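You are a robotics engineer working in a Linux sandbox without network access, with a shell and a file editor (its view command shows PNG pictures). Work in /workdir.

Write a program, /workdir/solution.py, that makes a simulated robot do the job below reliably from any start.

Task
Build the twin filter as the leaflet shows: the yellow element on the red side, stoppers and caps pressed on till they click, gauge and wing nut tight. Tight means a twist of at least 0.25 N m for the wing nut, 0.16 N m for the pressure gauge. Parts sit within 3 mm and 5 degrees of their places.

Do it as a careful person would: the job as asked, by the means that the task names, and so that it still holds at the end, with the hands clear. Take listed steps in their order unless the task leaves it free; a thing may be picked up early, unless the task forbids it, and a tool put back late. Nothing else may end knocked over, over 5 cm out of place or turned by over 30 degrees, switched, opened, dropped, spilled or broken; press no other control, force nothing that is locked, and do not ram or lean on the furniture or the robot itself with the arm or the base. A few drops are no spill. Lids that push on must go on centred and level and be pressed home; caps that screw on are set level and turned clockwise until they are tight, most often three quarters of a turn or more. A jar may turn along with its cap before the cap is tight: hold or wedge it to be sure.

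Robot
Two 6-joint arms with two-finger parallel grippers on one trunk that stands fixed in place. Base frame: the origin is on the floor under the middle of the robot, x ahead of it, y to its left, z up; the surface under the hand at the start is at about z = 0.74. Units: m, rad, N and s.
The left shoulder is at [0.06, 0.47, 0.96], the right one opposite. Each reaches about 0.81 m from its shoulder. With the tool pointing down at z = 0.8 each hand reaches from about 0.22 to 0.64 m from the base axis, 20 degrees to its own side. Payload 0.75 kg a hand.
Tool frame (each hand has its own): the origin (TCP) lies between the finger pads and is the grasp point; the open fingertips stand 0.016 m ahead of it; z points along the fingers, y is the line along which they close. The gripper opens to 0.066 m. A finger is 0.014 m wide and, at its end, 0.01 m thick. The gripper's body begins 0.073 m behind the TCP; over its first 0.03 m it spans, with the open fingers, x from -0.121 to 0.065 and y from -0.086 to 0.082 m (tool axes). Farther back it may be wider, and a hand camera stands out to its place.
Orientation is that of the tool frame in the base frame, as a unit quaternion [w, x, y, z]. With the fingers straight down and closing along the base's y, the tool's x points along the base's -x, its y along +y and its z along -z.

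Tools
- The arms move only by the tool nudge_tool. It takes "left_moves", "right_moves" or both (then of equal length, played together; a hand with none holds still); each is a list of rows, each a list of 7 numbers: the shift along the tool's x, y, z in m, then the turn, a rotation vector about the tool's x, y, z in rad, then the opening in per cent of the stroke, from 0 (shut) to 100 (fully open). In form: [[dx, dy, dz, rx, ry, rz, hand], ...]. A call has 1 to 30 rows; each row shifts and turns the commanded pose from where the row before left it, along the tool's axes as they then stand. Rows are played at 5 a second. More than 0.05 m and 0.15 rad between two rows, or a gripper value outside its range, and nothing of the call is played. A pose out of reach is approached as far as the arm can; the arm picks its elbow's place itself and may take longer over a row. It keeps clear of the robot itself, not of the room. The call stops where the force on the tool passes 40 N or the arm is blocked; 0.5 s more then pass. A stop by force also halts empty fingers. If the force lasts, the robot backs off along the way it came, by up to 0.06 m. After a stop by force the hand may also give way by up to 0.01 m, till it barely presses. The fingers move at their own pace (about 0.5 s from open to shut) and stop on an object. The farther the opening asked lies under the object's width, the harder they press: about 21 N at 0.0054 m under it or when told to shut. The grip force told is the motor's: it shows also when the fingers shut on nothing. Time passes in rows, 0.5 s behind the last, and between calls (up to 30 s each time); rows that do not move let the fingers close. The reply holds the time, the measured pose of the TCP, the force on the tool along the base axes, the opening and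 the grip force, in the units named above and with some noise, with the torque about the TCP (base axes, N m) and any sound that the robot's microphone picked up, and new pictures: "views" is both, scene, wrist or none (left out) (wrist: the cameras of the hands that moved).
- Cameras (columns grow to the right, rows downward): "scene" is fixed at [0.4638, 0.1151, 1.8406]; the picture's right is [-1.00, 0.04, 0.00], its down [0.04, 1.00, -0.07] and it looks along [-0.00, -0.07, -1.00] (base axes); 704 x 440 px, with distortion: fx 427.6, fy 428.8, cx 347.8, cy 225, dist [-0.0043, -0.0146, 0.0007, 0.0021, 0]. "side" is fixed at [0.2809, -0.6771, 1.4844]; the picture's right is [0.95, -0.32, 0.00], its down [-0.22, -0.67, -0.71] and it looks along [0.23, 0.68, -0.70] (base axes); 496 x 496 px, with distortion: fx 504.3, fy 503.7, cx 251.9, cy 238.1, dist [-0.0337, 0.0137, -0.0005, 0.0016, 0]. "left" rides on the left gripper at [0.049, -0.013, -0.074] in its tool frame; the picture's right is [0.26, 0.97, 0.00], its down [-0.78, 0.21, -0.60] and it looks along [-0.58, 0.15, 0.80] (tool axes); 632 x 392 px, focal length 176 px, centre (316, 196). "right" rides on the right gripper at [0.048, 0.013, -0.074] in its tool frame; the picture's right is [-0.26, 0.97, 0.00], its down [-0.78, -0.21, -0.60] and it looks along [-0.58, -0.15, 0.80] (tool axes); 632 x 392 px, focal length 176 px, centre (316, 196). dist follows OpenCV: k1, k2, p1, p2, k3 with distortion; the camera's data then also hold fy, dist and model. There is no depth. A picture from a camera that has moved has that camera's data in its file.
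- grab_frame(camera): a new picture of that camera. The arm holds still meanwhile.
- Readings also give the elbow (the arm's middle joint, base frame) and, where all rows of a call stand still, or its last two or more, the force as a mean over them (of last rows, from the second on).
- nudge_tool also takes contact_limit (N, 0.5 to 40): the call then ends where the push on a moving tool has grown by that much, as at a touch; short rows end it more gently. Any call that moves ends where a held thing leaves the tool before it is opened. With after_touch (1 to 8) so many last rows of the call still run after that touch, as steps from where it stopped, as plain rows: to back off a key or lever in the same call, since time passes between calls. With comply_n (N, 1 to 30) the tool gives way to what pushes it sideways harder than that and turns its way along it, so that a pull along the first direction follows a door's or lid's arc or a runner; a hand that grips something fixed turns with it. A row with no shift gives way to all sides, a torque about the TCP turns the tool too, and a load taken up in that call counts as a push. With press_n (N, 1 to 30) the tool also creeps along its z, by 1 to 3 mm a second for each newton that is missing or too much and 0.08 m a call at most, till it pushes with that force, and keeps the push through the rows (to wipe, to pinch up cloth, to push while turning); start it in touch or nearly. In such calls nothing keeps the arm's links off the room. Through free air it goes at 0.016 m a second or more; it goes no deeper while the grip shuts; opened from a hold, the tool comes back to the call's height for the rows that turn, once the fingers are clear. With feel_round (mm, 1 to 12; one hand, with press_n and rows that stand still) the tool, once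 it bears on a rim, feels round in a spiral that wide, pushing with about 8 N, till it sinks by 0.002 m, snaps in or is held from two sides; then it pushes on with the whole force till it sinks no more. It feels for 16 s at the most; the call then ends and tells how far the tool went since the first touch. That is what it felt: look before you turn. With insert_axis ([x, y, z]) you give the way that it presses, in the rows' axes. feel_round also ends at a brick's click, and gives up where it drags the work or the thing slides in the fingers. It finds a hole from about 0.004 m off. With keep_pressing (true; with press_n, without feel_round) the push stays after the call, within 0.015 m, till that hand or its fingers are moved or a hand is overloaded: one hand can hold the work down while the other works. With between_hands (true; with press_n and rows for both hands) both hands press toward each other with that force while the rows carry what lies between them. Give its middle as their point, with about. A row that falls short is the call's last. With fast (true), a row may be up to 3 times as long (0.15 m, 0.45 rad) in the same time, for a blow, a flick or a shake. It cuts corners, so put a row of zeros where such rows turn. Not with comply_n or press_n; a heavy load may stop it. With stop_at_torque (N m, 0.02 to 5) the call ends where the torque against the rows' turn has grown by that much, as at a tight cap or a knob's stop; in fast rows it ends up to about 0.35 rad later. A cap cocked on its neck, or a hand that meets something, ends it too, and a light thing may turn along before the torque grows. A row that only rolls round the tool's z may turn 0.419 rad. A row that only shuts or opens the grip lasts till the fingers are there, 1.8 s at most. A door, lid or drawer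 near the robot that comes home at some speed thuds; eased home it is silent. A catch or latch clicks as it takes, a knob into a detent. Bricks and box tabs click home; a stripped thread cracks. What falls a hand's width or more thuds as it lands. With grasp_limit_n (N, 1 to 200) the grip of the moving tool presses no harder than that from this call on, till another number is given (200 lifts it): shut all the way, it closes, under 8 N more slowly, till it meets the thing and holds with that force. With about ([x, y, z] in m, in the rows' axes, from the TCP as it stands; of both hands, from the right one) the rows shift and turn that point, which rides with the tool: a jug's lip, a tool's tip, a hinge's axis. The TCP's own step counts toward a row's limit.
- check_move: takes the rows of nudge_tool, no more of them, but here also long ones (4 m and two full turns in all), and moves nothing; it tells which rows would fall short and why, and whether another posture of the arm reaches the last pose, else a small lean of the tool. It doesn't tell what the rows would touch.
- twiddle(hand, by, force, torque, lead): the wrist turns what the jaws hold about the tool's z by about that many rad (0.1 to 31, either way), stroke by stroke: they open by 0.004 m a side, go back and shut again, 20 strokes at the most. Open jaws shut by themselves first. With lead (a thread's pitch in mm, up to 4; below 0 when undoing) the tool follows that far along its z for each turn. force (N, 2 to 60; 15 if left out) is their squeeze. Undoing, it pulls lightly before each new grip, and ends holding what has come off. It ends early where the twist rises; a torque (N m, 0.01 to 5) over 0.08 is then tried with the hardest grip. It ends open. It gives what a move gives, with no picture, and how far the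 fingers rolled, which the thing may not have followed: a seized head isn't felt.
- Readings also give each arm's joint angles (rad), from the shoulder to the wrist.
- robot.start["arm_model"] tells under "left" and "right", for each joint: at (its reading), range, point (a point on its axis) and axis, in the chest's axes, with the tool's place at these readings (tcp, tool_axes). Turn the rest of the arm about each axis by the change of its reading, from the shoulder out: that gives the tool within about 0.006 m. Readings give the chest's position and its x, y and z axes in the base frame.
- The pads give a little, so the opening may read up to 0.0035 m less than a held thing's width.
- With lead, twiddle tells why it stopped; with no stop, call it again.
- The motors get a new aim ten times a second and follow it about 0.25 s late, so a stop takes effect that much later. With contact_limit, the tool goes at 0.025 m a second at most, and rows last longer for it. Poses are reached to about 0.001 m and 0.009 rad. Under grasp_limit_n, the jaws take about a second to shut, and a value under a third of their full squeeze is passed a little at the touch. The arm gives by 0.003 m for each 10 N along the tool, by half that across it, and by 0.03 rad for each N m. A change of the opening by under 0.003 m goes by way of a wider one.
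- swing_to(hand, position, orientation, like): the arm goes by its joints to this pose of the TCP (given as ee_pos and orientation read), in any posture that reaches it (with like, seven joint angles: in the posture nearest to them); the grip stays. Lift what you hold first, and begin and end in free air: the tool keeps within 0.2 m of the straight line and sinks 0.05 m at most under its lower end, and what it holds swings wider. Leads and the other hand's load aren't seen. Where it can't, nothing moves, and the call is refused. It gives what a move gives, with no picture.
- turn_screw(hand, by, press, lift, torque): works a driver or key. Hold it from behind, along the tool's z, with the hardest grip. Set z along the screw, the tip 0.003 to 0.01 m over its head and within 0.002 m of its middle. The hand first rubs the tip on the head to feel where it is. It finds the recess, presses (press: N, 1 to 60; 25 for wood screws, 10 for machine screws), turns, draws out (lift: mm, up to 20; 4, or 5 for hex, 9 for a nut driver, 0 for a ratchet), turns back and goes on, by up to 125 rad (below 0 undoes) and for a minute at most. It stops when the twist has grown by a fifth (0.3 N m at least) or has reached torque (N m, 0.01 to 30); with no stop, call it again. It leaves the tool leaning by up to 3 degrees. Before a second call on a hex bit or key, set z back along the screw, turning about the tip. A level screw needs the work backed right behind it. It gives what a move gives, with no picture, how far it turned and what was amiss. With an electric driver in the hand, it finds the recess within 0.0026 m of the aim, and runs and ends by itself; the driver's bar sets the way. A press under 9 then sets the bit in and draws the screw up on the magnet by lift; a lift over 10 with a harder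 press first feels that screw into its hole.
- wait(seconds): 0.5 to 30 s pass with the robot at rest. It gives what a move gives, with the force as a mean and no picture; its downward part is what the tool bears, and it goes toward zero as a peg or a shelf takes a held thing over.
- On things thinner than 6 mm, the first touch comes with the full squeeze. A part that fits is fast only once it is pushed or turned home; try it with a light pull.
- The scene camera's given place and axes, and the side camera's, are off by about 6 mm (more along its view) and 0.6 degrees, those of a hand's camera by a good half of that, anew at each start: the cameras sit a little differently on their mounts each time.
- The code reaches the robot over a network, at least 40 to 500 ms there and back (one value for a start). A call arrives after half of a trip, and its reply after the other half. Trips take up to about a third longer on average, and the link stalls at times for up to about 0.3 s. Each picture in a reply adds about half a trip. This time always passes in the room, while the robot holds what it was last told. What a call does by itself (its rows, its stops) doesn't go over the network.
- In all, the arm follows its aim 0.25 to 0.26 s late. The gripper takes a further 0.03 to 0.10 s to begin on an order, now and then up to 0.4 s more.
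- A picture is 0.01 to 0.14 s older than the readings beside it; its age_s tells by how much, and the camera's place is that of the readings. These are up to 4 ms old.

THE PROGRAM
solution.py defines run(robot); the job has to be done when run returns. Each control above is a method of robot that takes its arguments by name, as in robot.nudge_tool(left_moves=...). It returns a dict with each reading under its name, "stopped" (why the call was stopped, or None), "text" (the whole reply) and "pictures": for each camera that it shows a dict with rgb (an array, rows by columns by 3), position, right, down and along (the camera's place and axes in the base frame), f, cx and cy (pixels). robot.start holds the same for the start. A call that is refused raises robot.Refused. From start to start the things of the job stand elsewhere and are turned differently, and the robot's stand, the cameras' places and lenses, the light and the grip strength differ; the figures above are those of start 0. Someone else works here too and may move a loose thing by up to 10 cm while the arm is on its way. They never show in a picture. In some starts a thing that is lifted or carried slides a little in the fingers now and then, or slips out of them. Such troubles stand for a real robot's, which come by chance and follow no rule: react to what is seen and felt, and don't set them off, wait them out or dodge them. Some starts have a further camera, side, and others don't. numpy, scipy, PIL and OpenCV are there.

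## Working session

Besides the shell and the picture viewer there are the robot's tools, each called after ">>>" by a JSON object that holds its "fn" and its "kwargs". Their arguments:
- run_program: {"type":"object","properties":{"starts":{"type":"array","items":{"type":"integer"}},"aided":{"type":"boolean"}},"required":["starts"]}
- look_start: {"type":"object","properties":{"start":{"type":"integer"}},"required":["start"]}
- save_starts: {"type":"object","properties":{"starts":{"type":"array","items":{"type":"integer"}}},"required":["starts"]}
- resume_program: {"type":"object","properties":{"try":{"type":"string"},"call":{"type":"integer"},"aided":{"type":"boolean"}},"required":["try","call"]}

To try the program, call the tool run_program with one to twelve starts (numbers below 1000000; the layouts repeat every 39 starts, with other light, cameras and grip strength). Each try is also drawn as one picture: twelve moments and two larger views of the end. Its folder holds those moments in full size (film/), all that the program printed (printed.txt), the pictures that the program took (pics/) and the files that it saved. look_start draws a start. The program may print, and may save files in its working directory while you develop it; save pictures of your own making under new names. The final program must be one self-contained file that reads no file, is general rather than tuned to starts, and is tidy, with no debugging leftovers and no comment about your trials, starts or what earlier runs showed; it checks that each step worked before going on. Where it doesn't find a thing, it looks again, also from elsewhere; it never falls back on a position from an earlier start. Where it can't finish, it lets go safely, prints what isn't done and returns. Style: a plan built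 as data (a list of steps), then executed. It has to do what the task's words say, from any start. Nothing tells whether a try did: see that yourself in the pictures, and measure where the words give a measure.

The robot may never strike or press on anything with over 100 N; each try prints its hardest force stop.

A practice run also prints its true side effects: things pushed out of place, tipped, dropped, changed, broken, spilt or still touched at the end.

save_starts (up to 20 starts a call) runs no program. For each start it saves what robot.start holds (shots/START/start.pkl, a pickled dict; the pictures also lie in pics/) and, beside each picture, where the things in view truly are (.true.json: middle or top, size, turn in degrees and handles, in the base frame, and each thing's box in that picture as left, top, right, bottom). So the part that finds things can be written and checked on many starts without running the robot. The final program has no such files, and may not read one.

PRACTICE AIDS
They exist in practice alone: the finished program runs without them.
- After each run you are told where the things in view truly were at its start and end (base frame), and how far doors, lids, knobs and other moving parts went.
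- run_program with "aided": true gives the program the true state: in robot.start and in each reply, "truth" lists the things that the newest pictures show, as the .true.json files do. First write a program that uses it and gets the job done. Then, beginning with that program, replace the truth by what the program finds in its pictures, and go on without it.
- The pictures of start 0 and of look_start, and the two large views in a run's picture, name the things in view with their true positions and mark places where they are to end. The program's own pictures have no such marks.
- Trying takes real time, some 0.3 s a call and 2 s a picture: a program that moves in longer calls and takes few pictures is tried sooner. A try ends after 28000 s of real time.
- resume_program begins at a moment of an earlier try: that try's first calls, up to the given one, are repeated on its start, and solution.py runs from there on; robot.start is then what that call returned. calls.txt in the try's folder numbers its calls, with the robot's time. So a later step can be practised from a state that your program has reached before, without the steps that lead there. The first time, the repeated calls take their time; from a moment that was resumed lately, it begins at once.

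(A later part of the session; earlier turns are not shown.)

>>> {"fn": "run_program", "kwargs": {"starts": [15,17,19,20,21,22,23,25,26,28], "aided": true}}

```text
start 15: the program ran to its end; ended at 1517 s after 731 calls; force stops 0; side effects: none; picture: runs/019_start15/film.png
truly, at the start (base frame, m): filter base middle [0.385, -0.037, 0.832], turned -89.0 degrees; seal ring middle [0.361, 0.234, 0.76], turned -89.0 degrees; yellow filter element middle [0.522, 0.199, 0.777], turned 114.0 degrees; polished tube middle [0.561, -0.003, 0.797], turned 163.0 degrees; tube lid middle [0.456, -0.262, 0.755], turned -91.0 degrees; seal ring middle [0.362, 0.144, 0.76], turned -89.0 degrees; white filter element middle [0.45, 0.18, 0.777], turned 51.0 degrees; polished tube middle [0.586, -0.097, 0.797], turned -83.0 degrees; tube lid middle [0.498, -0.438, 0.755], turned -139.0 degrees; blue yoke middle [0.491, -0.112, 0.746], turned -92.0 degrees; green stopper middle [0.553, 0.264, 0.753], turned -120.0 degrees; red port cap middle [0.604, -0.282, 0.749], turned -15.0 degrees; green stopper middle [0.322, 0.293, 0.753], turned 160.0 degrees; blue port cap middle [0.547, -0.272, 0.749], turned -101.0 degrees; wing nut middle [0.263, -0.17, 0.753], turned 36.0 degrees; pressure gauge middle [0.375, -0.369, 0.766], turned 39.0 degrees
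truly, at the end (base frame, m): filter base middle [0.384, -0.037, 0.832], turned -89.0 degrees; seal ring middle [0.402, 0.022, 0.772], turned -102.0 degrees; yellow filter element middle [0.401, 0.022, 0.824], turned 100.0 degrees; polished tube middle [0.403, -0.094, 0.832], turned -139.0 degrees; tube lid middle [0.403, -0.094, 0.897], turned -75.0 degrees; seal ring middle [0.403, -0.095, 0.772], turned -18.0 degrees; white filter element middle [0.403, -0.094, 0.824], turned 155.0 degrees; polished tube middle [0.402, 0.022, 0.832], turned -37.0 degrees; tube lid middle [0.402, 0.022, 0.897], turned -153.0 degrees; blue yoke middle [0.403, -0.037, 0.908], turned -89.0 degrees; green stopper middle [0.401, 0.022, 0.865], turned -150.0 degrees; red port cap middle [0.347, 0.045, 0.782], turned 32.0 degrees; green stopper middle [0.403, -0.094, 0.865], turned -78.0 degrees; blue port cap middle [0.349, -0.119, 0.782], turned -126.0 degrees; wing nut middle [0.402, -0.036, 0.934], turned -135.0 degrees; pressure gauge middle [0.348, -0.037, 0.795], turned 175.0 degrees
Trying again: dropped on purpose.
Trying again: the green stopper is not where it was.
Trying again: dropped on purpose.
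The twin filter is built.

start 17: the program ran to its end; ended at 3345 s after 1570 calls; force stops 0; side effects: none; picture: runs/019_start17/film.png
truly, at the start (base frame, m): filter base middle [0.37, 0.05, 0.832], turned -90.0 degrees; seal ring middle [0.474, 0.434, 0.742], turned 64.0 degrees; yellow filter element middle [0.451, 0.213, 0.777], turned 51.0 degrees; polished tube middle [0.507, -0.012, 0.797], turned 88.0 degrees; tube lid middle [0.468, -0.175, 0.755], turned 34.0 degrees; seal ring middle [0.244, -0.024, 0.742], turned -48.0 degrees; white filter element middle [0.27, 0.443, 0.777], turned 130.0 degrees; polished tube middle [0.544, 0.228, 0.797], turned -76.0 degrees; tube lid middle [0.432, -0.377, 0.755], turned -112.0 degrees; blue yoke middle [0.465, -0.1, 0.746], turned -1.0 degrees; green stopper middle [0.397, 0.426, 0.753], turned -13.0 degrees; red port cap middle [0.57, -0.176, 0.749], turned 7.0 degrees; green stopper middle [0.392, 0.316, 0.753], turned 61.0 degrees; blue port cap middle [0.724, -0.18, 0.749], turned 139.0 degrees; wing nut middle [0.559, -0.287, 0.753], turned -178.0 degrees; pressure gauge middle [0.248, -0.333, 0.757], turned 133.0 degrees
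truly, at the end (base frame, m): filter base middle [0.364, 0.042, 0.832], turned -88.0 degrees; seal ring middle [0.38, 0.101, 0.772], turned -165.0 degrees; yellow filter element middle [0.379, 0.101, 0.824], turned -43.0 degrees; polished tube middle [0.385, -0.015, 0.832], turned 91.0 degrees; tube lid middle [0.385, -0.015, 0.897], turned 68.0 degrees; seal ring middle [0.385, -0.015, 0.772], turned -151.0 degrees; white filter element middle [0.384, -0.015, 0.824], turned -131.0 degrees; polished tube middle [0.38, 0.1, 0.832], turned -119.0 degrees; tube lid middle [0.38, 0.1, 0.897], turned 54.0 degrees; blue yoke middle [0.383, 0.042, 0.908], turned 93.0 degrees; green stopper middle [0.384, -0.015, 0.865], turned 170.0 degrees; red port cap middle [0.325, 0.122, 0.782], turned -27.0 degrees; green stopper middle [0.379, 0.101, 0.865], turned 34.0 degrees; blue port cap middle [0.332, -0.041, 0.782], turned 74.0 degrees; wing nut middle [0.382, 0.043, 0.935], turned 79.0 degrees; pressure gauge middle [0.328, 0.041, 0.795], turned -105.0 degrees
Trying again: the red port cap does not click.
Trying again: the red port cap is not where it was.
Trying again: dropped on purpose.
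Trying again: the blue port cap does not go on.
Trying again: the blue port cap does not go on.
Trying again: the blue port cap does not go on.
Trying again: dropped on purpose.
Trying again: the blue port cap is not where it was.
Trying again: dropped on purpose.
Trying again: dropped on purpose.
Trying again: dropped on purpose.
Trying again: dropped on purpose.
Trying again: dropped on purpose.
The twin filter is built.

start 19: the program ran to its end; ended at 1345 s after 387 calls; force stops 0; side effects: none; picture: runs/019_start19/film.png
truly, at the start (base frame, m): filter base middle [0.442, 0.02, 0.832], turned -94.0 degrees; seal ring middle [0.574, 0.172, 0.742], turned -155.0 degrees; yellow filter element middle [0.393, 0.419, 0.777], turned -81.0 degrees; polished tube middle [0.501, 0.348, 0.797], turned -94.0 degrees; tube lid middle [0.491, -0.223, 0.755], turned 37.0 degrees; seal ring middle [0.312, 0.389, 0.742], turned 176.0 degrees; white filter element middle [0.566, -0.06, 0.777], turned 28.0 degrees; polished tube middle [0.637, -0.052, 0.797], turned -84.0 degrees; tube lid middle [0.639, -0.126, 0.755], turned 83.0 degrees; blue yoke middle [0.329, -0.187, 0.757], turned 164.0 degrees; green stopper middle [0.275, -0.016, 0.753], turned 7.0 degrees; red port cap middle [0.559, -0.169, 0.749], turned 10.0 degrees; green stopper middle [0.369, 0.32, 0.762], turned 146.0 degrees; blue port cap middle [0.585, 0.03, 0.749], turned -177.0 degrees; wing nut middle [0.54, -0.314, 0.753], turned -122.0 degrees; pressure gauge middle [0.283, 0.082, 0.757], turned 127.0 degrees
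truly, at the end (base frame, m): filter base middle [0.441, 0.02, 0.832], turned -94.0 degrees; seal ring middle [0.574, 0.172, 0.742], turned -155.0 degrees; yellow filter element middle [0.393, 0.419, 0.777], turned -81.0 degrees; polished tube middle [0.501, 0.348, 0.797], turned -94.0 degrees; tube lid middle [0.491, -0.223, 0.755], turned 37.0 degrees; seal ring middle [0.312, 0.389, 0.742], turned 176.0 degrees; white filter element middle [0.566, -0.06, 0.777], turned 28.0 degrees; polished tube middle [0.637, -0.052, 0.797], turned -84.0 degrees; tube lid middle [0.639, -0.126, 0.755], turned 83.0 degrees; blue yoke middle [0.538, -0.539, 0.746], turned -124.0 degrees; green stopper middle [0.275, -0.016, 0.753], turned 7.0 degrees; red port cap middle [0.202, 0.123, 0.058], turned -145.0 degrees; green stopper middle [0.369, 0.32, 0.762], turned 146.0 degrees; blue port cap middle [0.585, 0.03, 0.749], turned -177.0 degrees; wing nut middle [0.54, -0.314, 0.753], turned -122.0 degrees; pressure gauge middle [0.405, 0.023, 0.795], turned 14.0 degrees
Trying again: dropped on purpose.
Trying again: dropped on purpose.
Trying again: dropped on purpose.
Trying again: no red port cap is in sight.
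Trying again: no red port cap is in sight.
Trying again: no red port cap is in sight.
Trying again: no red port cap is in sight.
Trying again: no red port cap is in sight.
Trying again: no red port cap is in sight.
Trying again: no red port cap is in sight.
Trying again: no red port cap is in sight.
Trying again: no red port cap is in sight.
Trying again: no red port cap is in sight.
Not done: press the red cap on the red port.
Not done: press the blue cap on the blue port.
Not done: lay a seal ring on the red side.
Not done: lay a seal ring on the blue side.
Not done: set the yellow element on the red side.
Not done: set the white element on the blue side.
Not done: press a stopper into the yellow element.
Not done: press a stopper into the white element.
Not done: set a tube on the red side.
Not done: set a tube on the blue side.
Not done: put a lid on the red side.
Not done: put a lid on the blue side.
Not done: lay the yoke over the rod and the lids.
Not done: screw on the wing nut.

start 20: the program ran to its end; ended at 2469 s after 1291 calls; force stops 0; side effects: none; picture: runs/019_start20/film.png
truly, at the start (base frame, m): filter base middle [0.354, 0.143, 0.832], turned 93.0 degrees; seal ring middle [0.511, 0.444, 0.742], turned 172.0 degrees; yellow filter element middle [0.502, 0.127, 0.777], turned 34.0 degrees; polished tube middle [0.494, -0.034, 0.797], turned -89.0 degrees; tube lid middle [0.598, 0.081, 0.755], turned 51.0 degrees; seal ring middle [0.472, 0.535, 0.742], turned 121.0 degrees; white filter element middle [0.52, 0.346, 0.777], turned -103.0 degrees; polished tube middle [0.568, -0.03, 0.797], turned -69.0 degrees; tube lid middle [0.449, -0.193, 0.755], turned 132.0 degrees; blue yoke middle [0.36, -0.139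, 0.765], turned 77.0 degrees; green stopper middle [0.285, 0.535, 0.753], turned 170.0 degrees; red port cap middle [0.237, 0.021, 0.749], turned -167.0 degrees; green stopper middle [0.565, 0.286, 0.753], turned -47.0 degrees; blue port cap middle [0.216, -0.078, 0.749], turned 27.0 degrees; wing nut middle [0.286, -0.128, 0.762], turned 56.0 degrees; pressure gauge middle [0.287, -0.226, 0.757], turned -98.0 degrees
truly, at the end (base frame, m): filter base middle [0.354, 0.142, 0.832], turned 93.0 degrees; seal ring middle [0.333, 0.199, 0.772], turned 179.0 degrees; yellow filter element middle [0.339, 0.083, 0.824], turned 68.0 degrees; polished tube middle [0.333, 0.199, 0.832], turned -50.0 degrees; tube lid middle [0.333, 0.199, 0.897], turned 144.0 degrees; seal ring middle [0.339, 0.083, 0.772], turned 22.0 degrees; white filter element middle [0.332, 0.199, 0.824], turned -145.0 degrees; polished tube middle [0.339, 0.083, 0.832], turned -51.0 degrees; tube lid middle [0.339, 0.083, 0.897], turned 73.0 degrees; blue yoke middle [0.337, 0.141, 0.908], turned -87.0 degrees; green stopper middle [0.332, 0.199, 0.865], turned 78.0 degrees; red port cap middle [0.394, 0.062, 0.782], turned -52.0 degrees; green stopper middle [0.339, 0.083, 0.865], turned -88.0 degrees; blue port cap middle [0.386, 0.226, 0.782], turned 137.0 degrees; wing nut middle [0.336, 0.141, 0.934], turned -115.0 degrees; pressure gauge middle [0.39, 0.144, 0.796], turned 138.0 degrees
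Trying again: dropped on purpose.
Trying again: the blue port cap does not go on.
Trying again: the blue port cap does not go on.
Trying again: dropped on purpose.
Trying again: dropped on purpose.
Trying again: dropped on purpose.
Trying again: dropped on purpose.
Trying again: dropped on purpose.
Trying again: dropped on purpose.
The twin filter is built.

start 21: the program ran to its end; ended at 2898 s after 1161 calls; force stops 0; side effects: none; picture: runs/019_start21/film.png
truly, at the start (base frame, m): filter base middle [0.42, -0.05, 0.832], turned -90.0 degrees; seal ring middle [0.56, 0.319, 0.742], turned -53.0 degrees; yellow filter element middle [0.42, 0.359, 0.777], turned 153.0 degrees; polished tube middle [0.604, -0.254, 0.797], turned -104.0 degrees; tube lid middle [0.67, -0.409, 0.755], turned -2.0 degrees; seal ring middle [0.543, 0.053, 0.742], turned 98.0 degrees; white filter element middle [0.542, 0.135, 0.777], turned 80.0 degrees; polished tube middle [0.608, -0.134, 0.797], turned -15.0 degrees; tube lid middle [0.482, -0.285, 0.755], turned 146.0 degrees; blue yoke middle [0.352, -0.29, 0.755], turned -92.0 degrees; green stopper middle [0.504, 0.19, 0.753], turned 167.0 degrees; red port cap middle [0.468, -0.208, 0.749], turned 125.0 degrees; green stopper middle [0.268, 0.012, 0.753], turned -130.0 degrees; blue port cap middle [0.311, -0.086, 0.749], turned -150.0 degrees; wing nut middle [0.307, -0.255, 0.762], turned -103.0 degrees; pressure gauge middle [0.35, -0.455, 0.757], turned 20.0 degrees
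truly, at the end (base frame, m): filter base middle [0.42, -0.049, 0.832], turned -90.0 degrees; seal ring middle [0.439, 0.008, 0.772], turned -128.0 degrees; yellow filter element middle [0.439, 0.009, 0.824], turned -162.0 degrees; polished tube middle [0.439, 0.009, 0.832], turned 127.0 degrees; tube lid middle [0.438, -0.107, 0.897], turned 43.0 degrees; seal ring middle [0.438, -0.107, 0.772], turned 81.0 degrees; white filter element middle [0.437, -0.108, 0.824], turned 153.0 degrees; polished tube middle [0.438, -0.107, 0.832], turned 98.0 degrees; tube lid middle [0.439, 0.01, 0.897], turned 87.0 degrees; blue yoke middle [0.439, -0.049, 0.908], turned -91.0 degrees; green stopper middle [0.439, 0.009, 0.865], turned -162.0 degrees; red port cap middle [0.385, 0.033, 0.782], turned 136.0 degrees; green stopper middle [0.437, -0.108, 0.865], turned -135.0 degrees; blue port cap middle [0.383, -0.131, 0.782], turned 157.0 degrees; wing nut middle [0.438, -0.049, 0.934], turned 49.0 degrees; pressure gauge middle [0.384, -0.049, 0.795], turned 136.0 degrees
Trying again: dropped on purpose.
Trying again: dropped on purpose.
Standing back: the right arm refused a move: row 1 steps farther than a row can; nothing moved.
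Trying again: dropped on purpose.
Trying again: the blue port cap does not click.
Trying again: dropped on purpose.
Trying again: dropped on purpose.
Trying again: the polished tube is not where it was.
Trying again: dropped on purpose.
Trying again: dropped on purpose.
Trying again: the polished tube is not where it was.
Trying again: no polished tube is in sight.
Trying again: the polished tube is not where it was.
Trying again: no polished tube is in sight.
Trying again: no polished tube is in sight.
Trying again: no polished tube is in sight.
The twin filter is built.

start 22: the program ran to its end; ended at 2536 s after 1038 calls; force stops 0; side effects: none; picture: runs/019_start22/film.png
truly, at the start (base frame, m): filter base middle [0.43, 0.002, 0.832], turned -91.0 degrees; seal ring middle [0.624, 0.25, 0.742], turned -87.0 degrees; yellow filter element middle [0.29, 0.059, 0.777], turned -91.0 degrees; polished tube middle [0.545, 0.122, 0.797], turned -82.0 degrees; tube lid middle [0.639, -0.215, 0.755], turned 111.0 degrees; seal ring middle [0.551, 0.02, 0.742], turned 5.0 degrees; white filter element middle [0.549, 0.339, 0.777], turned 120.0 degrees; polished tube middle [0.581, -0.06, 0.797], turned 52.0 degrees; tube lid middle [0.509, -0.205, 0.755], turned -35.0 degrees; blue yoke middle [0.382, -0.339, 0.765], turned 178.0 degrees; green stopper middle [0.344, 0.388, 0.753], turned -82.0 degrees; red port cap middle [0.63, 0.152, 0.749], turned -140.0 degrees; green stopper middle [0.441, 0.336, 0.762], turned 124.0 degrees; blue port cap middle [0.578, -0.312, 0.749], turned 67.0 degrees; wing nut middle [0.305, 0.002, 0.753], turned 163.0 degrees; pressure gauge middle [0.291, -0.057, 0.757], turned -43.0 degrees
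truly, at the end (base frame, m): filter base middle [0.428, 0.001, 0.832], turned -91.0 degrees; seal ring middle [0.447, 0.058, 0.772], turned -120.0 degrees; yellow filter element middle [0.447, 0.058, 0.824], turned -92.0 degrees; polished tube middle [0.447, 0.058, 0.832], turned -100.0 degrees; tube lid middle [0.445, -0.057, 0.897], turned 128.0 degrees; seal ring middle [0.444, -0.058, 0.772], turned -95.0 degrees; white filter element middle [0.444, -0.058, 0.824], turned -156.0 degrees; polished tube middle [0.445, -0.057, 0.832], turned 21.0 degrees; tube lid middle [0.447, 0.058, 0.897], turned -82.0 degrees; blue yoke middle [0.447, 0.001, 0.908], turned 89.0 degrees; green stopper middle [0.444, -0.058, 0.865], turned 86.0 degrees; red port cap middle [0.393, 0.083, 0.782], turned -81.0 degrees; blue port cap middle [0.39, -0.081, 0.782], turned 64.0 degrees; wing nut middle [0.446, 0.0, 0.935], turned 84.0 degrees; pressure gauge middle [0.392, 0.001, 0.795], turned 106.0 degrees
Trying again: the red port cap is not where it was.
Trying again: dropped on purpose.
Trying again: dropped on purpose.
Trying again: dropped on purpose.
Trying again: dropped on purpose.
Trying again: the seal ring does not go on.
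Trying again: dropped on purpose.
Trying again: dropped on purpose.
Trying again: dropped on purpose.
The twin filter is built.

start 23: the program ran to its end; ended at 2250 s after 1016 calls; force stops 0; side effects: none; picture: runs/019_start23/film.png
truly, at the start (base frame, m): filter base middle [0.37, 0.036, 0.832], turned -89.0 degrees; seal ring middle [0.452, 0.416, 0.742], turned 93.0 degrees; yellow filter element middle [0.574, 0.195, 0.777], turned -107.0 degrees; polished tube middle [0.243, 0.04, 0.797], turned -31.0 degrees; tube lid middle [0.49, -0.149, 0.755], turned -88.0 degrees; seal ring middle [0.231, 0.156, 0.742], turned 65.0 degrees; white filter element middle [0.474, 0.335, 0.777], turned 2.0 degrees; polished tube middle [0.487, 0.192, 0.797], turned -98.0 degrees; tube lid middle [0.633, -0.177, 0.755], turned -9.0 degrees; blue yoke middle [0.342, -0.19, 0.761], turned 157.0 degrees; green stopper middle [0.223, 0.388, 0.753], turned -75.0 degrees; red port cap middle [0.526, 0.022, 0.749], turned -117.0 degrees; green stopper middle [0.559, 0.11, 0.753], turned 138.0 degrees; blue port cap middle [0.572, -0.084, 0.749], turned -94.0 degrees; wing nut middle [0.491, -0.266, 0.753], turned -151.0 degrees; pressure gauge middle [0.492, -0.326, 0.757], turned 1.0 degrees
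truly, at the end (base frame, m): filter base middle [0.37, 0.036, 0.832], turned -89.0 degrees; seal ring middle [0.387, 0.094, 0.772], turned 137.0 degrees; yellow filter element middle [0.387, 0.094, 0.824], turned -136.0 degrees; polished tube middle [0.389, -0.022, 0.832], turned -92.0 degrees; tube lid middle [0.389, -0.022, 0.897], turned -96.0 degrees; seal ring middle [0.389, -0.022, 0.772], turned -97.0 degrees; white filter element middle [0.389, -0.021, 0.824], turned 37.0 degrees; polished tube middle [0.387, 0.095, 0.832], turned -130.0 degrees; tube lid middle [0.387, 0.094, 0.897], turned 23.0 degrees; blue yoke middle [0.388, 0.035, 0.908], turned 91.0 degrees; green stopper middle [0.387, 0.094, 0.865], turned -117.0 degrees; red port cap middle [0.332, 0.117, 0.782], turned 135.0 degrees; green stopper middle [0.389, -0.021, 0.865], turned 79.0 degrees; blue port cap middle [0.335, -0.047, 0.782], turned -5.0 degrees; wing nut middle [0.388, 0.036, 0.935], turned -106.0 degrees; pressure gauge middle [0.334, 0.035, 0.795], turned 102.0 degrees
Trying again: dropped on purpose.
Trying again: dropped on purpose.
Trying again: the blue port cap lies in another way.
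Trying again: dropped on purpose.
Trying again: dropped on purpose.
Trying again: the left fingers met something.
Trying again: the tube lid had to be pushed into the open.
Trying again: dropped on purpose.
Trying again: the right arm was stopped: stopped in row 6 (right hand): the held thing left the tool; the commanded pose is now the measured one.
The twin filter is built.

start 25: the program crashed; ended at 2412 s after 986 calls; force stops 0; side effects: fu plug0 is still touched; picture: runs/019_start25/film.png
truly, at the start (base frame, m): filter base middle [0.37, 0.05, 0.832], turned -90.0 degrees; seal ring middle [0.527, 0.267, 0.742], turned -1.0 degrees; yellow filter element middle [0.308, 0.437, 0.777], turned 163.0 degrees; polished tube middle [0.55, -0.083, 0.797], turned -87.0 degrees; tube lid middle [0.466, -0.187, 0.755], turned -137.0 degrees; seal ring middle [0.246, 0.244, 0.748], turned -11.0 degrees; white filter element middle [0.53, 0.187, 0.777], turned -138.0 degrees; polished tube middle [0.527, 0.097, 0.797], turned 57.0 degrees; tube lid middle [0.567, -0.224, 0.755], turned 168.0 degrees; blue yoke middle [0.367, -0.316, 0.756], turned 87.0 degrees; green stopper middle [0.336, 0.342, 0.762], turned -18.0 degrees; red port cap middle [0.537, -0.29, 0.749], turned 135.0 degrees; green stopper middle [0.452, 0.276, 0.753], turned 120.0 degrees; blue port cap middle [0.509, 0.01, 0.749], turned -158.0 degrees; wing nut middle [0.251, -0.037, 0.753], turned -156.0 degrees; pressure gauge middle [0.304, -0.25, 0.766], turned 138.0 degrees
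truly, at the end (base frame, m): filter base middle [0.368, 0.046, 0.832], turned -89.0 degrees; seal ring middle [0.387, -0.012, 0.772], turned 15.0 degrees; yellow filter element middle [0.385, 0.104, 0.824], turned 148.0 degrees; polished tube middle [0.55, -0.083, 0.797], turned -87.0 degrees; tube lid middle [0.466, -0.187, 0.755], turned -137.0 degrees; seal ring middle [0.385, 0.104, 0.772], turned 28.0 degrees; white filter element middle [0.386, -0.011, 0.824], turned -167.0 degrees; polished tube middle [0.527, 0.097, 0.797], turned 57.0 degrees; tube lid middle [0.567, -0.224, 0.755], turned 168.0 degrees; blue yoke middle [0.505, -0.483, 0.746], turned 21.0 degrees; green stopper middle [0.031, 0.11, 0.153], turned -145.0 degrees; red port cap middle [0.33, 0.127, 0.782], turned 88.0 degrees; green stopper middle [0.385, 0.104, 0.865], turned 90.0 degrees; blue port cap middle [0.333, -0.037, 0.782], turned -50.0 degrees; wing nut middle [0.251, -0.037, 0.753], turned -156.0 degrees; pressure gauge middle [0.332, 0.045, 0.795], turned 161.0 degrees
pped on purpose.
Trying again: the seal ring does not go on.
Standing back: the right arm does not get where it is sent.
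Standing back: the right arm does not get where it is sent.
Standing back: the right arm does not get where it is sent.
Standing back: the right arm does not get where it is sent.
Standing back: the right arm does not get where it is sent.
Standing back: the right arm does not get where it is sent.
Standing back: the right arm does not get where it is sent.
Standing back: the right arm does not get where it is sent.
Trying again: dropped on purpose.
Trying again: dropped on purpose.
Trying again: no green stopper is in sight.
Trying again: no green stopper is in sight.
Trying again: no green stopper is in sight.
Trying again: no green stopper is in sight.
Trying again: no green stopper is in sight.
Trying again: no green stopper is in sight.
Trying again: no green stopper is in sight.
Trying again: no green stopper is in sight.
Trying again: no green stopper is in sight.
Trying again: no green stopper is in sight.
Traceback (most recent call last):
  File "/workdir/src/l_job.py", line 163, in run
    self.work_on(step)
    ~~~~~~~~~~~~^^^^^^
  File "/workdir/src/l_job.py", line 95, in work_on
    move = self.planner.next_move(step)
  File "/workdir/src/k_planning.py", line 119, in next_move
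    return self.uncovering(step.kind)
           ~~~~~~~~~~~~~~~^^^^^^^^^^^
  File "/workdir/src/k_planning.py", line 198, in uncovering
    raise Lost(f"no {kind.name} is in sight")
c_arm.Lost: no green stopper is in sight

During handling of the above exception, another exception occurred:

Traceback (most recent call last):
  File "solution.py", line 5, in run
    rig3.main(robot)
    ~~~~~~~~~^^^^^^^
  File "/workdir/dev/rig3.py", line 132, in main
    try: l_job.run(P)
         ~~~~~~~~~^^^
  File "/workdir/src/l_job.py", line 177, in run
    job.run()
    ~~~~~~~^^
  File "/workdir/src/l_job.py", line 168, in run
    cell.robot.say('TROUBLE', trouble)  #dev
    ~~~~~~~~~~~~~~^^^^^^^^^^^^^^^^^^^^
  File "/workdir/dev/rig3.py", line 76, in say
    if s.troubles==s.most: s.troubles+=1;raise RuntimeError('too many troubles')
                                         ^^^^^^^^^^^^^^^^^^^^^^^^^^^^^^^^^^^^^^^
RuntimeError: too many troubles

start 26: the program ran to its end; ended at 1943 s after 812 calls; force stops 0; side effects: none; picture: runs/019_start26/film.png
truly, at the start (base frame, m): filter base middle [0.331, 0.036, 0.832], turned -102.0 degrees; seal ring middle [0.445, 0.35, 0.742], turned -13.0 degrees; yellow filter element middle [0.222, 0.284, 0.777], turned -171.0 degrees; polished tube middle [0.458, 0.266, 0.797], turned -115.0 degrees; tube lid middle [0.618, -0.025, 0.755], turned 102.0 degrees; seal ring middle [0.368, 0.439, 0.742], turned 176.0 degrees; white filter element middle [0.554, 0.263, 0.777], turned 120.0 degrees; polished tube middle [0.593, -0.123, 0.797], turned -140.0 degrees; tube lid middle [0.625, -0.302, 0.755], turned 93.0 degrees; blue yoke middle [0.416, -0.225, 0.753], turned 1.0 degrees; green stopper middle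 [0.517, 0.363, 0.753], turned -93.0 degrees; red port cap middle [0.488, 0.053, 0.749], turned -81.0 degrees; green stopper middle [0.469, 0.121, 0.753], turned -81.0 degrees; blue port cap middle [0.463, -0.109, 0.749], turned -94.0 degrees; wing nut middle [0.461, -0.334, 0.753], turned 77.0 degrees; pressure gauge middle [0.502, -0.004, 0.757], turned 111.0 degrees
truly, at the end (base frame, m): filter base middle [0.331, 0.036, 0.832], turned -102.0 degrees; seal ring middle [0.336, -0.024, 0.772], turned -27.0 degrees; yellow filter element middle [0.36, 0.089, 0.824], turned 132.0 degrees; polished tube middle [0.361, 0.089, 0.832], turned -156.0 degrees; tube lid middle [0.336, -0.024, 0.897], turned -151.0 degrees; seal ring middle [0.361, 0.089, 0.772], turned 2.0 degrees; white filter element middle [0.336, -0.024, 0.824], turned 79.0 degrees; polished tube middle [0.336, -0.024, 0.832], turned -108.0 degrees; tube lid middle [0.361, 0.089, 0.897], turned 142.0 degrees; blue yoke middle [0.349, 0.031, 0.908], turned 78.0 degrees; green stopper middle [0.36, 0.089, 0.865], turned -156.0 degrees; red port cap middle [0.313, 0.124, 0.782], turned -25.0 degrees; green stopper middle [0.336, -0.024, 0.865], turned -150.0 degrees; blue port cap middle [0.278, -0.036, 0.782], turned 89.0 degrees; wing nut middle [0.348, 0.033, 0.934], turned -108.0 degrees; pressure gauge middle [0.295, 0.044, 0.795], turned 56.0 degrees
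Trying again: dropped on purpose.
Trying again: the wing nut seems to have moved.
Trying again: dropped on purpose.
Trying again: the wing nut seems to have moved.
Trying again: dropped on purpose.
Trying again: no hand can get at the wing nut.
Trying again: no wing nut is in sight.
The twin filter is built.

start 28: the program ran to its end; ended at 2838 s after 1057 calls; force stops 0; side effects: none; picture: runs/019_start28/film.png
truly, at the start (base frame, m): filter base middle [0.44, -0.048, 0.832], turned -89.0 degrees; seal ring middle [0.613, 0.138, 0.742], turned 144.0 degrees; yellow filter element middle [0.506, 0.295, 0.777], turned 128.0 degrees; polished tube middle [0.578, 0.314, 0.797], turned -105.0 degrees; tube lid middle [0.591, -0.292, 0.755], turned -144.0 degrees; seal ring middle [0.34, 0.304, 0.748], turned 166.0 degrees; white filter element middle [0.31, 0.0, 0.777], turned -117.0 degrees; polished tube middle [0.566, -0.108, 0.797], turned 152.0 degrees; tube lid middle [0.551, -0.45, 0.755], turned 47.0 degrees; blue yoke middle [0.542, -0.208, 0.746], turned -176.0 degrees; green stopper middle [0.27, 0.293, 0.753], turned -140.0 degrees; red port cap middle [0.661, -0.125, 0.749], turned 93.0 degrees; green stopper middle [0.443, 0.315, 0.753], turned 18.0 degrees; blue port cap middle [0.457, -0.452, 0.749], turned -115.0 degrees; wing nut middle [0.28, -0.26, 0.753], turned -21.0 degrees; pressure gauge middle [0.427, -0.284, 0.766], turned -133.0 degrees
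truly, at the end (base frame, m): filter base middle [0.439, -0.049, 0.832], turned -88.0 degrees; seal ring middle [0.46, -0.106, 0.772], turned 84.0 degrees; yellow filter element middle [0.455, 0.01, 0.824], turned 101.0 degrees; polished tube middle [0.455, 0.01, 0.832], turned -129.0 degrees; tube lid middle [0.46, -0.106, 0.897], turned -120.0 degrees; seal ring middle [0.456, 0.009, 0.772], turned -5.0 degrees; white filter element middle [0.459, -0.106, 0.824], turned -145.0 degrees; polished tube middle [0.46, -0.106, 0.832], turned -146.0 degrees; tube lid middle [0.456, 0.01, 0.897], turned 21.0 degrees; blue yoke middle [0.458, -0.049, 0.908], turned -88.0 degrees; green stopper middle [0.459, -0.106, 0.865], turned 45.0 degrees; red port cap middle [0.4, 0.032, 0.782], turned 70.0 degrees; green stopper middle [0.455, 0.01, 0.865], turned -159.0 degrees; blue port cap middle [0.406, -0.132, 0.782], turned -98.0 degrees; wing nut middle [0.263, -0.297, 0.748], turned -20.0 degrees; pressure gauge middle [0.403, -0.05, 0.795], turned -14.0 degrees
Trying again: dropped on purpose.
Trying again: the pressure gauge is not where it was.
Trying again: the right arm was stopped: stopped in row 5 (right hand): the held thing left the tool; the commanded pose is now the measured one.
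Trying again: dropped on purpose.
Trying again: dropped on purpose.
Trying again: the right arm was stopped: stopped in row 7 (right hand): the held thing left the tool; the commanded pose is now the measured one.
Trying again: no hand can get at the wing nut.
Trying again: no hand can get at the wing nut.
Trying again: no hand can get at the wing nut.
Trying again: no hand can get at the wing nut.
Trying again: no hand can get at the wing nut.
Trying again: no hand can get at the wing nut.
Trying again: no hand can get at the wing nut.
Trying again: no hand can get at the wing nut.
Trying again: no hand can get at the wing nut.
Trying again: no hand can get at the wing nut.
Trying again: no hand can get at the wing nut.
Trying again: no hand can get at the wing nut.
Trying again: no hand can get at the wing nut.
Not done: screw on the wing nut.
```

```bash
cd /workdir; cat dev/lg.sh; for s in 15 17 19 20 21; do echo "== $s"; grep -E "DROP|TROUBLE|  found|END" runs/019_start$s/log.txt | awk '/STOCK/{next} {print}' | awk 'BEGIN{f=0} /TROUBLE|DROP/{f=1} f' | grep -v "dropped on purpose" | cut -c1-130; done
```

```text
lg () 
{ 
    awk -v a=$2 -v b=$3 '{n=substr($1,2)+0} n>=a&&n<=b' runs/$1/log.txt | sed 's/^\[\([0-9]*\) [0-9]*s\] */\1 /; s/  */ /g; s/F \[[^]]*\] //' | cut -c1-110
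}
== 15
[70 226s] DROP go pressure gauge [ 384. -232.  813.]
[96 296s]   found pressure gauge 1.15 [ 384. -231.  758.] tilt 3 true-est [-1.  0. -0.] tilt 0
[376 818s] TROUBLE the green stopper is not where it was
[394 883s]   found green stopper 1.14 [574. 353. 754.] tilt 0 true-est [ 0. -1. -1.] tilt 0
[406 916s] DROP go green stopper [421.  74. 967.]
[432 989s]   found green stopper 0.90 [421.  95. 754.] tilt 0 true-est [ 0.  1. -1.] tilt 0
[731 1517s] END cpu 212 rss 401
== 17
[136 383s] TROUBLE the red port cap does not click
[151 420s] TROUBLE the red port cap is not where it was
[168 470s]   found red port cap 1.30 [ 673. -456.  751.] tilt 2 true-est [ 1. -1. -2.] tilt 0
[247 624s] DROP go blue port cap [532. -93. 805.]
[269 677s]   found blue port cap 1.17 [ 571. -101.  749.] tilt 2 true-est [ 1. -1.  0.] tilt 180
[445 952s] TROUBLE the blue port cap does not go on
[607 1205s] TROUBLE the blue port cap does not go on
[772 1462s] TROUBLE the blue port cap does not go on
[799 1517s] DROP go blue port cap [ 450. -145.  824.]
[821 1575s]   found blue port cap 1.10 [228. 844. 750.] tilt 63 true-est [ 187. -914.    7.] tilt 0 WRONG
[823 1610s] TROUBLE the blue port cap is not where it was
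[842 1672s]   found blue port cap 0.97 [414. -68. 755.] tilt 4 true-est [ 1. -1.  1.] tilt 0
[886 1781s] DROP go seal ring [413. 177. 899.]
[908 1841s]   found seal ring 1.05 [407. 158. 759.] tilt 41 true-est [0. 0. 0.] tilt 41
[920 1892s] DROP go seal ring [426. 145. 847.]
[945 1966s]   found seal ring 0.98 [419. 153. 757.] tilt 36 true-est [ 1. -1.  2.] tilt 39
[1065 2257s] DROP lift yellow filter element [448. 212. 752.]
[1107 2369s] DROP go yellow filter element [444. 140. 862.]
[1134 2453s]   found yellow filter element 1.16 [511. 142. 757.] tilt 89 true-est [ 0.  0. -0.] tilt 90
[1149 2493s] DROP go yellow filter element [383. 106. 829.]
[1183 2591s]   found yellow filter element 1.09 [558. 497. 757.] tilt 91 true-est [1. 0. 0.] tilt 90
[1570 3345s] END cpu 445 rss 402
== 19
[98 272s] DROP lift red port cap [ 560. -168.  748.]
[142 409s] DROP go red port cap [385. 103. 858.]
[177 519s] DROP go blue yoke [ 431. -396.  791.]
[201 579s]   found blue yoke 1.20 [ 431. -394.  752.] tilt 7 true-est [0. 1. 0.] tilt 6
[224 648s] TROUBLE no red port cap is in sight
[244 707s] TROUBLE no red port cap is in sight
[262 789s] TROUBLE no red port cap is in sight
[283 884s] TROUBLE no red port cap is in sight
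[301 963s] TROUBLE no red port cap is in sight
[317 1040s]   found polished tube 0.59 [419. 283. 775.] tilt 91 true-est [84. 67. 22.] tilt 0 WRONG
[317 1040s] TROUBLE no red port cap is in sight
[334 1114s]   found polished tube 0.66 [335. 214. 780.] tilt 111 true-est [168. 135.  17.] tilt 0 WRONG
[334 1114s] TROUBLE no red port cap is in sight
[350 1185s] TROUBLE no red port cap is in sight
[368 1263s] TROUBLE no red port cap is in sight
[387 1345s] TROUBLE no red port cap is in sight
[387 1345s] END cpu 571 rss 411
== 20
[146 359s] DROP go blue port cap [294. -45. 845.]
[169 417s]   found blue port cap 1.03 [343.   9. 749.] tilt 9 true-est [-1.  0.  4.] tilt 154
[312 608s] TROUBLE the blue port cap does not go on
[474 828s] TROUBLE the blue port cap does not go on
[497 869s] DROP lift blue port cap [626. 544. 759.]
[521 935s]   found blue port cap 1.13 [631. 547. 749.] tilt 2 true-est [-1. -2.  0.] tilt 180
[533 964s] DROP go blue port cap [593. 502. 795.]
[555 1018s]   found blue port cap 1.39 [574. 534. 749.] tilt 1 true-est [-0. -1. -0.] tilt 0
[567 1047s] DROP go blue port cap [587. 455. 855.]
[592 1115s]   found blue port cap 1.09 [646. 415. 752.] tilt 90 true-est [ 0. -0.  0.] tilt 88
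[937 1732s] DROP lift polished tube [490. -29. 758.]
[959 1787s]   found polished tube 0.83 [476. -29. 797.] tilt 1 true-est [ 1. -1.  0.] tilt 0
[974 1843s] DROP go polished tube [368.  52. 904.]
[998 1913s]   found polished tube 0.90 [287.   3. 766.] tilt 90 true-est [ 1. -0.  1.] tilt 92
[1011 1966s] DROP lift polished tube [559. -30. 771.]
[1033 2014s]   found polished tube 0.79 [561. -29. 797.] tilt 1 true-est [ 1. -1.  0.] tilt 0
[1291 2469s] END cpu 451 rss 412
== 21
[66 224s] DROP lift pressure gauge [ 354. -454.  770.]
[91 295s]   found pressure gauge 1.10 [ 354. -452.  757.] tilt 1 true-est [-4. -1.  0.] tilt 0
[103 325s] DROP go pressure gauge [ 364. -449.  799.]
[127 386s]   found pressure gauge 1.09 [ 363. -448.  757.] tilt 2 true-est [-2. -0.  0.] tilt 0
[160 459s] TROUBLE back the right arm refused a move: row 1 steps farther than a row can; nothing moved
[175 493s] DROP go red port cap [ 472. -202.  807.]
[198 551s]   found red port cap 1.29 [ 472. -202.  749.] tilt 1 true-est [-1. -1.  0.] tilt 0
[265 672s] TROUBLE the blue port cap does not click
[290 719s] DROP go blue port cap [ 528. -376.  809.]
[314 784s]   found blue port cap 1.33 [ 527. -375.  748.] tilt 1 true-est [-3. -1.  1.] tilt 0
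[557 1255s] DROP go green stopper [455.  38. 894.]
[580 1322s]   found green stopper 0.94 [458.  48. 781.] tilt 8 true-est [ 2. -1.  2.] tilt 0
[647 1474s] TROUBLE the polished tube is not where it was
[666 1534s]   found polished tube 0.77 [ 540. -187.  797.] tilt 0 true-est [-1. -1.  0.] tilt 0
[679 1591s] DROP go polished tube [465.  26. 930.]
[702 1654s]   found polished tube 0.85 [476. 108. 766.] tilt 89 true-est [ 2. -0. -1.] tilt 90
[714 1708s] DROP go polished tube [492. -18. 975.]
[740 1785s]   found polished tube 0.81 [589. -22. 766.] tilt 90 true-est [ 2. -2. -1.] tilt 90
[836 2004s] TROUBLE the polished tube is not where it was
[882 2138s] TROUBLE no polished tube is in sight
[900 2195s]   found polished tube 0.60 [411. 173. 772.] tilt 99 true-est [  28. -162.   60.] tilt 0 WRONG
[902 2231s] TROUBLE the polished tube is not where it was
[921 2281s] TROUBLE no polished tube is in sight
[939 2365s] TROUBLE no polished tube is in sight
[958 2456s] TROUBLE no polished tube is in sight
[975 2536s]   found polished tube 0.66 [ 460. -677.  766.] tilt 90 true-est [-3. -2. -1.] tilt 90
[1160 2898s] END cpu 780 rss 417
```

```bash
cd /workdir; for s in 22 23 25 26 28; do echo "== $s"; grep -E "DROP|TROUBLE|  found|END" runs/019_start$s/log.txt | awk 'BEGIN{f=0} /TROUBLE|DROP/{f=1} f' | grep -v -E "dropped on purpose|is in sight|can get at" | cut -c1-130; done
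```

```text
== 22
[89 298s] TROUBLE the red port cap is not where it was
[108 366s]   found red port cap 1.29 [665. 101. 750.] tilt 1 true-est [-1.  2. -1.] tilt 0
[258 688s] DROP go seal ring [546.  39. 802.]
[281 754s]   found seal ring 1.21 [547.  39. 742.] tilt 0 true-est [1. 1. 0.] tilt 0
[320 852s] DROP go seal ring [428. -62. 864.]
[344 920s]   found seal ring 1.06 [430. -62. 792.] tilt 50 true-est [ 0. -0.  0.] tilt 51
[357 980s] DROP go seal ring [447. -58. 820.]
[392 1081s] DROP lift seal ring [449. -57. 799.]
[496 1330s] TROUBLE the seal ring does not go on
[521 1386s] DROP go seal ring [ 473. -466.  790.]
[545 1464s]   found seal ring 1.12 [ 473. -469.  743.] tilt 0 true-est [ 4. -0. -0.] tilt 0
[680 1760s] DROP lift green stopper [445. 334. 776.]
[706 1844s]   found green stopper 1.08 [444. 333. 762.] tilt 1 true-est [-3.  1. -0.] tilt 0
[904 2240s] DROP go tube lid [ 613. -187.  806.]
[929 2315s]   found tube lid 1.13 [ 615. -176.  754.] tilt 1 true-est [1. 1. 2.] tilt 0
[1038 2536s] END cpu 300 rss 401
== 23
[110 307s] DROP go red port cap [528.  19. 789.]
[134 373s]   found red port cap 1.32 [526.  20. 749.] tilt 1 true-est [ 1.  0. -0.] tilt 0
[188 476s] DROP go blue port cap [368. -42. 846.]
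[213 550s]   found blue port cap 1.15 [ 345. -148.  751.] tilt 1 true-est [-0. -1.  1.] tilt 89
[215 565s] TROUBLE the blue port cap lies in another way
[543 1144s] DROP go polished tube [284.  39. 849.]
[566 1203s]   found polished tube 0.85 [243.  37. 765.] tilt 91 true-est [-1. -0. -0.] tilt 90
[676 1416s] DROP go tube lid [ 468.   -0. 1002.]
[703 1495s]   found tube lid 0.94 [448.  -4. 763.] tilt 30 true-est [1. 1. 0.] tilt 30
[750 1617s] TROUBLE the left fingers met something
[769 1669s]   found tube lid 0.66 [445.  -4. 757.] tilt 165 true-est [3. 1. 5.] tilt 31
[780 1720s] TROUBLE the tube lid had to be pushed into the open
[798 1771s]   found tube lid 1.19 [471.  30. 754.] tilt 1 true-est [1. 1. 2.] tilt 0
[893 1940s] DROP lift wing nut [ 490. -268.  748.]
[919 2011s]   found wing nut 1.01 [ 560. -112.  749.] tilt 90 true-est [ 1. -1. -0.] tilt 90
[959 2111s] TROUBLE the right arm was stopped: stopped in row 6 (right hand): the held thing left the tool; the commanded pose is 
[982 2171s]   found wing nut 1.05 [ 572. -425.  748.] tilt 114 true-est [ 0. -1. -0.] tilt 115
[1016 2250s] END cpu 378 rss 403
== 25
[223 500s] DROP go seal ring [548. 116. 930.]
[248 575s]   found seal ring 0.91 [ 553. -130.  763.] tilt 48 true-est [ 2.  1. -1.] tilt 49
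[514 1188s] TROUBLE the seal ring does not go on
[528 1214s] TROUBLE back the right arm does not get where it is sent
[535 1224s] TROUBLE back the right arm does not get where it is sent
[542 1234s] TROUBLE back the right arm does not get where it is sent
[549 1244s] TROUBLE back the right arm does not get where it is sent
[601 1333s] TROUBLE back the right arm does not get where it is sent
[608 1343s] TROUBLE back the right arm does not get where it is sent
[615 1352s] TROUBLE back the right arm does not get where it is sent
[622 1362s] TROUBLE back the right arm does not get where it is sent
[633 1379s] DROP lift yellow filter element [310. 438. 750.]
[778 1648s] DROP go green stopper [344. 193. 881.]
    cell.robot.say('TROUBLE', trouble)  #dev
== 26
[71 259s] DROP go pressure gauge [299. -16. 836.]
[96 332s]   found pressure gauge 0.99 [295.  -3. 786.] tilt 51 true-est [ 1.  0. -0.] tilt 48
[96 332s]   found wing nut 0.85 [286. -27. 788.] tilt 140 true-est [ 174. -306.  -35.] tilt 0 WRONG
[217 585s] TROUBLE the wing nut seems to have moved
[247 702s] DROP go seal ring [365. 111. 822.]
[271 765s]   found seal ring 1.09 [365. 108. 792.] tilt 50 true-est [0. 1. 1.] tilt 51
[271 765s]   found wing nut 0.80 [375.  85. 798.] tilt 167 true-est [  84. -418.  -46.] tilt 0 WRONG
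[273 801s] TROUBLE the wing nut seems to have moved
[674 1591s] DROP go tube lid [ 337.  -22. 1002.]
[782 1865s]   found wing nut 0.79 [ 462. -332.  753.] tilt 1 true-est [-2. -1.  0.] tilt 0
[812 1943s] END cpu 352 rss 401
== 28
[71 249s] DROP go pressure gauge [406. -50. 896.]
[101 339s] TROUBLE the pressure gauge is not where it was
[120 395s]   found pressure gauge 1.05 [433. -50. 788.] tilt 0 true-est [-1. -1. -1.] tilt 0
[337 873s] TROUBLE the right arm was stopped: stopped in row 5 (right hand): the held thing left the tool; the commanded pose is n
[359 935s]   found seal ring 1.20 [310. -85. 742.] tilt 1 true-est [-1. -1. -0.] tilt 0
[369 964s] DROP lift seal ring [308. -86. 760.]
[392 1026s]   found seal ring 1.19 [308. -86. 742.] tilt 1 true-est [-1. -0.  0.] tilt 0
[724 1676s] DROP go tube lid [ 570. -238.  846.]
[748 1738s]   found tube lid 1.01 [ 566. -216.  765.] tilt 1 true-est [ 0. -0.  2.] tilt 0
[823 1892s] TROUBLE the right arm was stopped: stopped in row 7 (right hand): the held thing left the tool; the commanded pose is 
[846 1960s]   found wing nut 0.98 [ 263. -298.  751.] tilt 127 true-est [ 0.  0. -3.] tilt 120
[865 2056s]   found wing nut 0.87 [ 263. -298.  750.] tilt 122 true-est [ 0.  0. -2.] tilt 120
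[1057 2838s] END cpu 533 rss 400
```

```bash
cd /workdir; source dev/lg.sh; lg 019_start17 108 152; echo; lg 019_start21 238 266;  lg 019_start21 150 161
```

```text
108 to 11 [-1.9 2.2 14.1] tilt 0.8 op 23.2 
109 to 8 [-2. 0.5 12. ] tilt 0.6 op 23.2 
110 to 5 [-1.7 1.3 11.3] tilt 0.7 op 23.2 
110 STUCK
112 held 0.63 78 False [ 0.1 -0.1 -1. -0.1 1.9 0. ] op 23.2
112 base 0.58 251 [-1.6 -2.2 -0.5 -0.2 0.1 0.8]
112 hover [ 0.9 0.4 18. ] tilt 0.8 op 23.2 true [ 0.4 0.4 17.5] tilt 0
114 held 0.62 79 False [ 0. -0.1 -0.9 -0. 1.9 0. ] op 23.2
114 base 0.59 253 [ 0.1 -0.2 -0.6 -0.1 0. 0. ]
114 hover [ 0.7 -1.6 18.1] tilt 0.2 op 23.2 true [ 0.3 -2.6 17.5] tilt 1
116 held 0.60 77 False [-0.7 -0.3 -0. 0.2 1.8 -0.1] op 23.2
116 base 0.58 265 [-0.4 0.6 -0.3 -0.1 0. 0.1]
116 hover [-2.2 0.6 18.8] tilt 0.5 op 23.2 true [-1.7 -0.5 18.5] tilt 1
118 held 0.62 78 False [ 0. -0.1 -0.9 0. 2. -0. ] op 23.2
118 base 0.60 251 [-0. -0.3 -0.7 -0.2 -0. 0. ]
118 hover [ 1.9 -1.7 18.4] tilt 0.5 op 23.2 true [ 1.3 -2.6 17.5] tilt 0
120 held 0.60 77 False [-0.6 -0.3 -0.1 0.2 1.8 -0.1] op 23.2
120 base 0.58 267 [-0. 0.5 -0.6 -0.1 0. -0.2]
120 hover [-1.9 0.9 20.8] tilt 0.6 op 23.2 true [-1.7 -0.5 20.5] tilt 1
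122 held 0.59 77 False [-0.6 -0.3 -0.1 0.2 1.8 -0.1] op 23.2
122 base 0.59 257 [-0.2 -0.8 -1.2 -0.2 0. 0.1]
122 hover [ 0.4 -0. 19.8] tilt 0.4 op 23.2 true [ 0.3 -1.6 19.5] tilt 1
123 to 14 [ 0.2 1.2 12.2] tilt 0.3 op 23.2 
124 to 11 [-0.6 0.7 12.2] tilt 0.2 op 23.2 
125 to 8 [-0.4 1.4 9.3] tilt 0.3 op 23.2 
126 to 5 [-0.5 1.2 5.4] tilt 0.3 op 23.2 
127 to 2 [-1.2 1.1 3.9] tilt 0.4 op 23.2 
128 to -1 [-1.4 1.2 2.9] tilt 0.6 op 23.2 
129 to -2 [-1. 0.7 1.8] tilt 0.5 op 23.2 
130 F 6 [ 1.1 -0.5 2.8] tilt 0.8 op 23.2 
131 F 9 [ 1. -0.6 2. ] tilt 1.2 op 23.2 
132 F 12 [ 1. -1.4 1.8] tilt 1.1 op 23.2 
133 F 15 [ 1.6 -2.3 0.8] tilt 1.5 op 23.2 
134 F 18 [ 1.4 -1.5 1.4] tilt 1.8 op 23.2 
135 F 21 [ 1.8 -1.6 1.2] tilt 1.8 op 22.8 
136 F 24 [ 2.7 -2.7 1.9] tilt 2.7 op 23.0 
136 TROUBLE the red port cap does not click
141 to 5 [2.4 1.3 5.7] tilt 0.5 op 23.0 
142 to 2 [1.1 2.3 1.9] tilt 0.3 op 23.0 
143 to -1 [1.8 1.4 1.1] tilt 0.3 op 23.0 
144 to -4 [ 1.9 1.4 -0.2] tilt 0.4 op 23.0 
149 MOVE press the red cap on the red port | right red port cap cost 2.1 cpu 68
149 grasp 0 lean 30 az 21 cost 2.1 raised 0.0
151 sight 0.01 89 sur 0 False [-0.6 0.8 -0. -0. -0. -0. ]
151 TROUBLE the red port cap is not where it was

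239 sight 0.77 87 sur 1 False [-0.5 -0.1 -0.1 -0. -0.4 -0. ]
239 rival 0.68 99 merits 4.3 3.7 tilt 178
239 grasp 0 lean 0 az 0 cost 0.7 raised 0.0
243 at grasp 1.5 [ 0.7 0.6 -0.9 0.1 -0.2 -0. ] 
245 gripped 22.5 force 33.0
247 held 0.75 65 False [-0.3 -0.1 0.6 -0.3 0.2 -0. ] op 22.5
249 held 0.62 64 False [-0.7 -0.2 1.6 -0.5 0.4 -0. ] op 22.5
249 base 0.70 387 [-0.2 -1.8 -1. -0.1 -0.1 0.2]
249 hover [-0.6 0.9 25.7] tilt 0.3 op 22.5 true [-1. -1. 26.5] tilt 1
251 held 0.60 65 False [-0.3 -0.1 1.1 -0.4 0.8 -0. ] op 22.5
251 base 0.68 381 [-0.6 -0.1 -1.4 -0.1 -0.1 -0. ]
251 hover [-0.4 -0.2 18.7] tilt 0.6 op 22.5 true [-1. -1. 19.5] tilt 1
252 to 14 [-1.1 0.3 14.7] tilt 0.1 op 22.5 
253 to 11 [-0.8 0.5 11.9] tilt 0.2 op 22.5 
254 to 8 [-0.1 0.5 8. ] tilt 0.1 op 22.5 
255 to 5 [-0.1 0.5 5.2] tilt 0.0 op 22.5 
256 to 2 [-0.1 0.9 1.6] tilt 0.1 op 22.5 
257 to -1 [-0.3 1.1 1.6] tilt 0.1 op 22.5 
258 to -2 [-0.6 1.4 1.6] tilt 0.2 op 22.5 
259 F 6 [ 0.2 -0.1 0.6] tilt 0.1 op 22.5 
260 F 9 [ 0.7 -0.6 0.1] tilt 0.2 op 22.5 
261 F 12 [ 0.5 -0.4 0.6] tilt 0.2 op 22.5 
262 F 15 [ 0.5 -0.4 0.6] tilt 0.2 op 22.5 
263 F 18 [ 0.5 -0.3 0.1] tilt 0.1 op 22.5 
264 F 21 [0.7 0. 0.1] tilt 0.1 op 22.5 
265 F 24 [0.8 0.1 0.1] tilt 0.0 op 22.5 
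265 TROUBLE the blue port cap does not click
150 to 4 [0.1 0.1 5.1] tilt 0.1 op 38.7 
151 to 1 [ 0.4 -0.2 3.6] tilt 0.2 op 38.7 
152 to -1 [-0.7 -0.1 4.4] tilt 0.3 op 38.7 
153 turn 30 tq 0.15 [-0.3 -0.2 3.7] tilt 0.6 op 38.7 
154 turn 60 tq 0.17 [-1.1 -0.4 3.5] tilt 1.0 op 38.6 
155 turn 90 tq 0.10 [-0.9 0.2 3.9] tilt 0.7 op 38.6 
156 turn 115 tq 0.06 [-1.2 0.9 3.3] tilt 0.4 op 38.6 
159 DONE screw in the pressure gauge true [-1. 0. 3.2] tilt 0 ([0.421, -0.049], -90.0)
160 TEXT ['right hand out of reach, approached as far as the arm can: row 1 (row 1: joint 2 at its end (1 is a
160 TROUBLE back the right arm refused a move: row 1 steps farther than a row can; nothing moved
```

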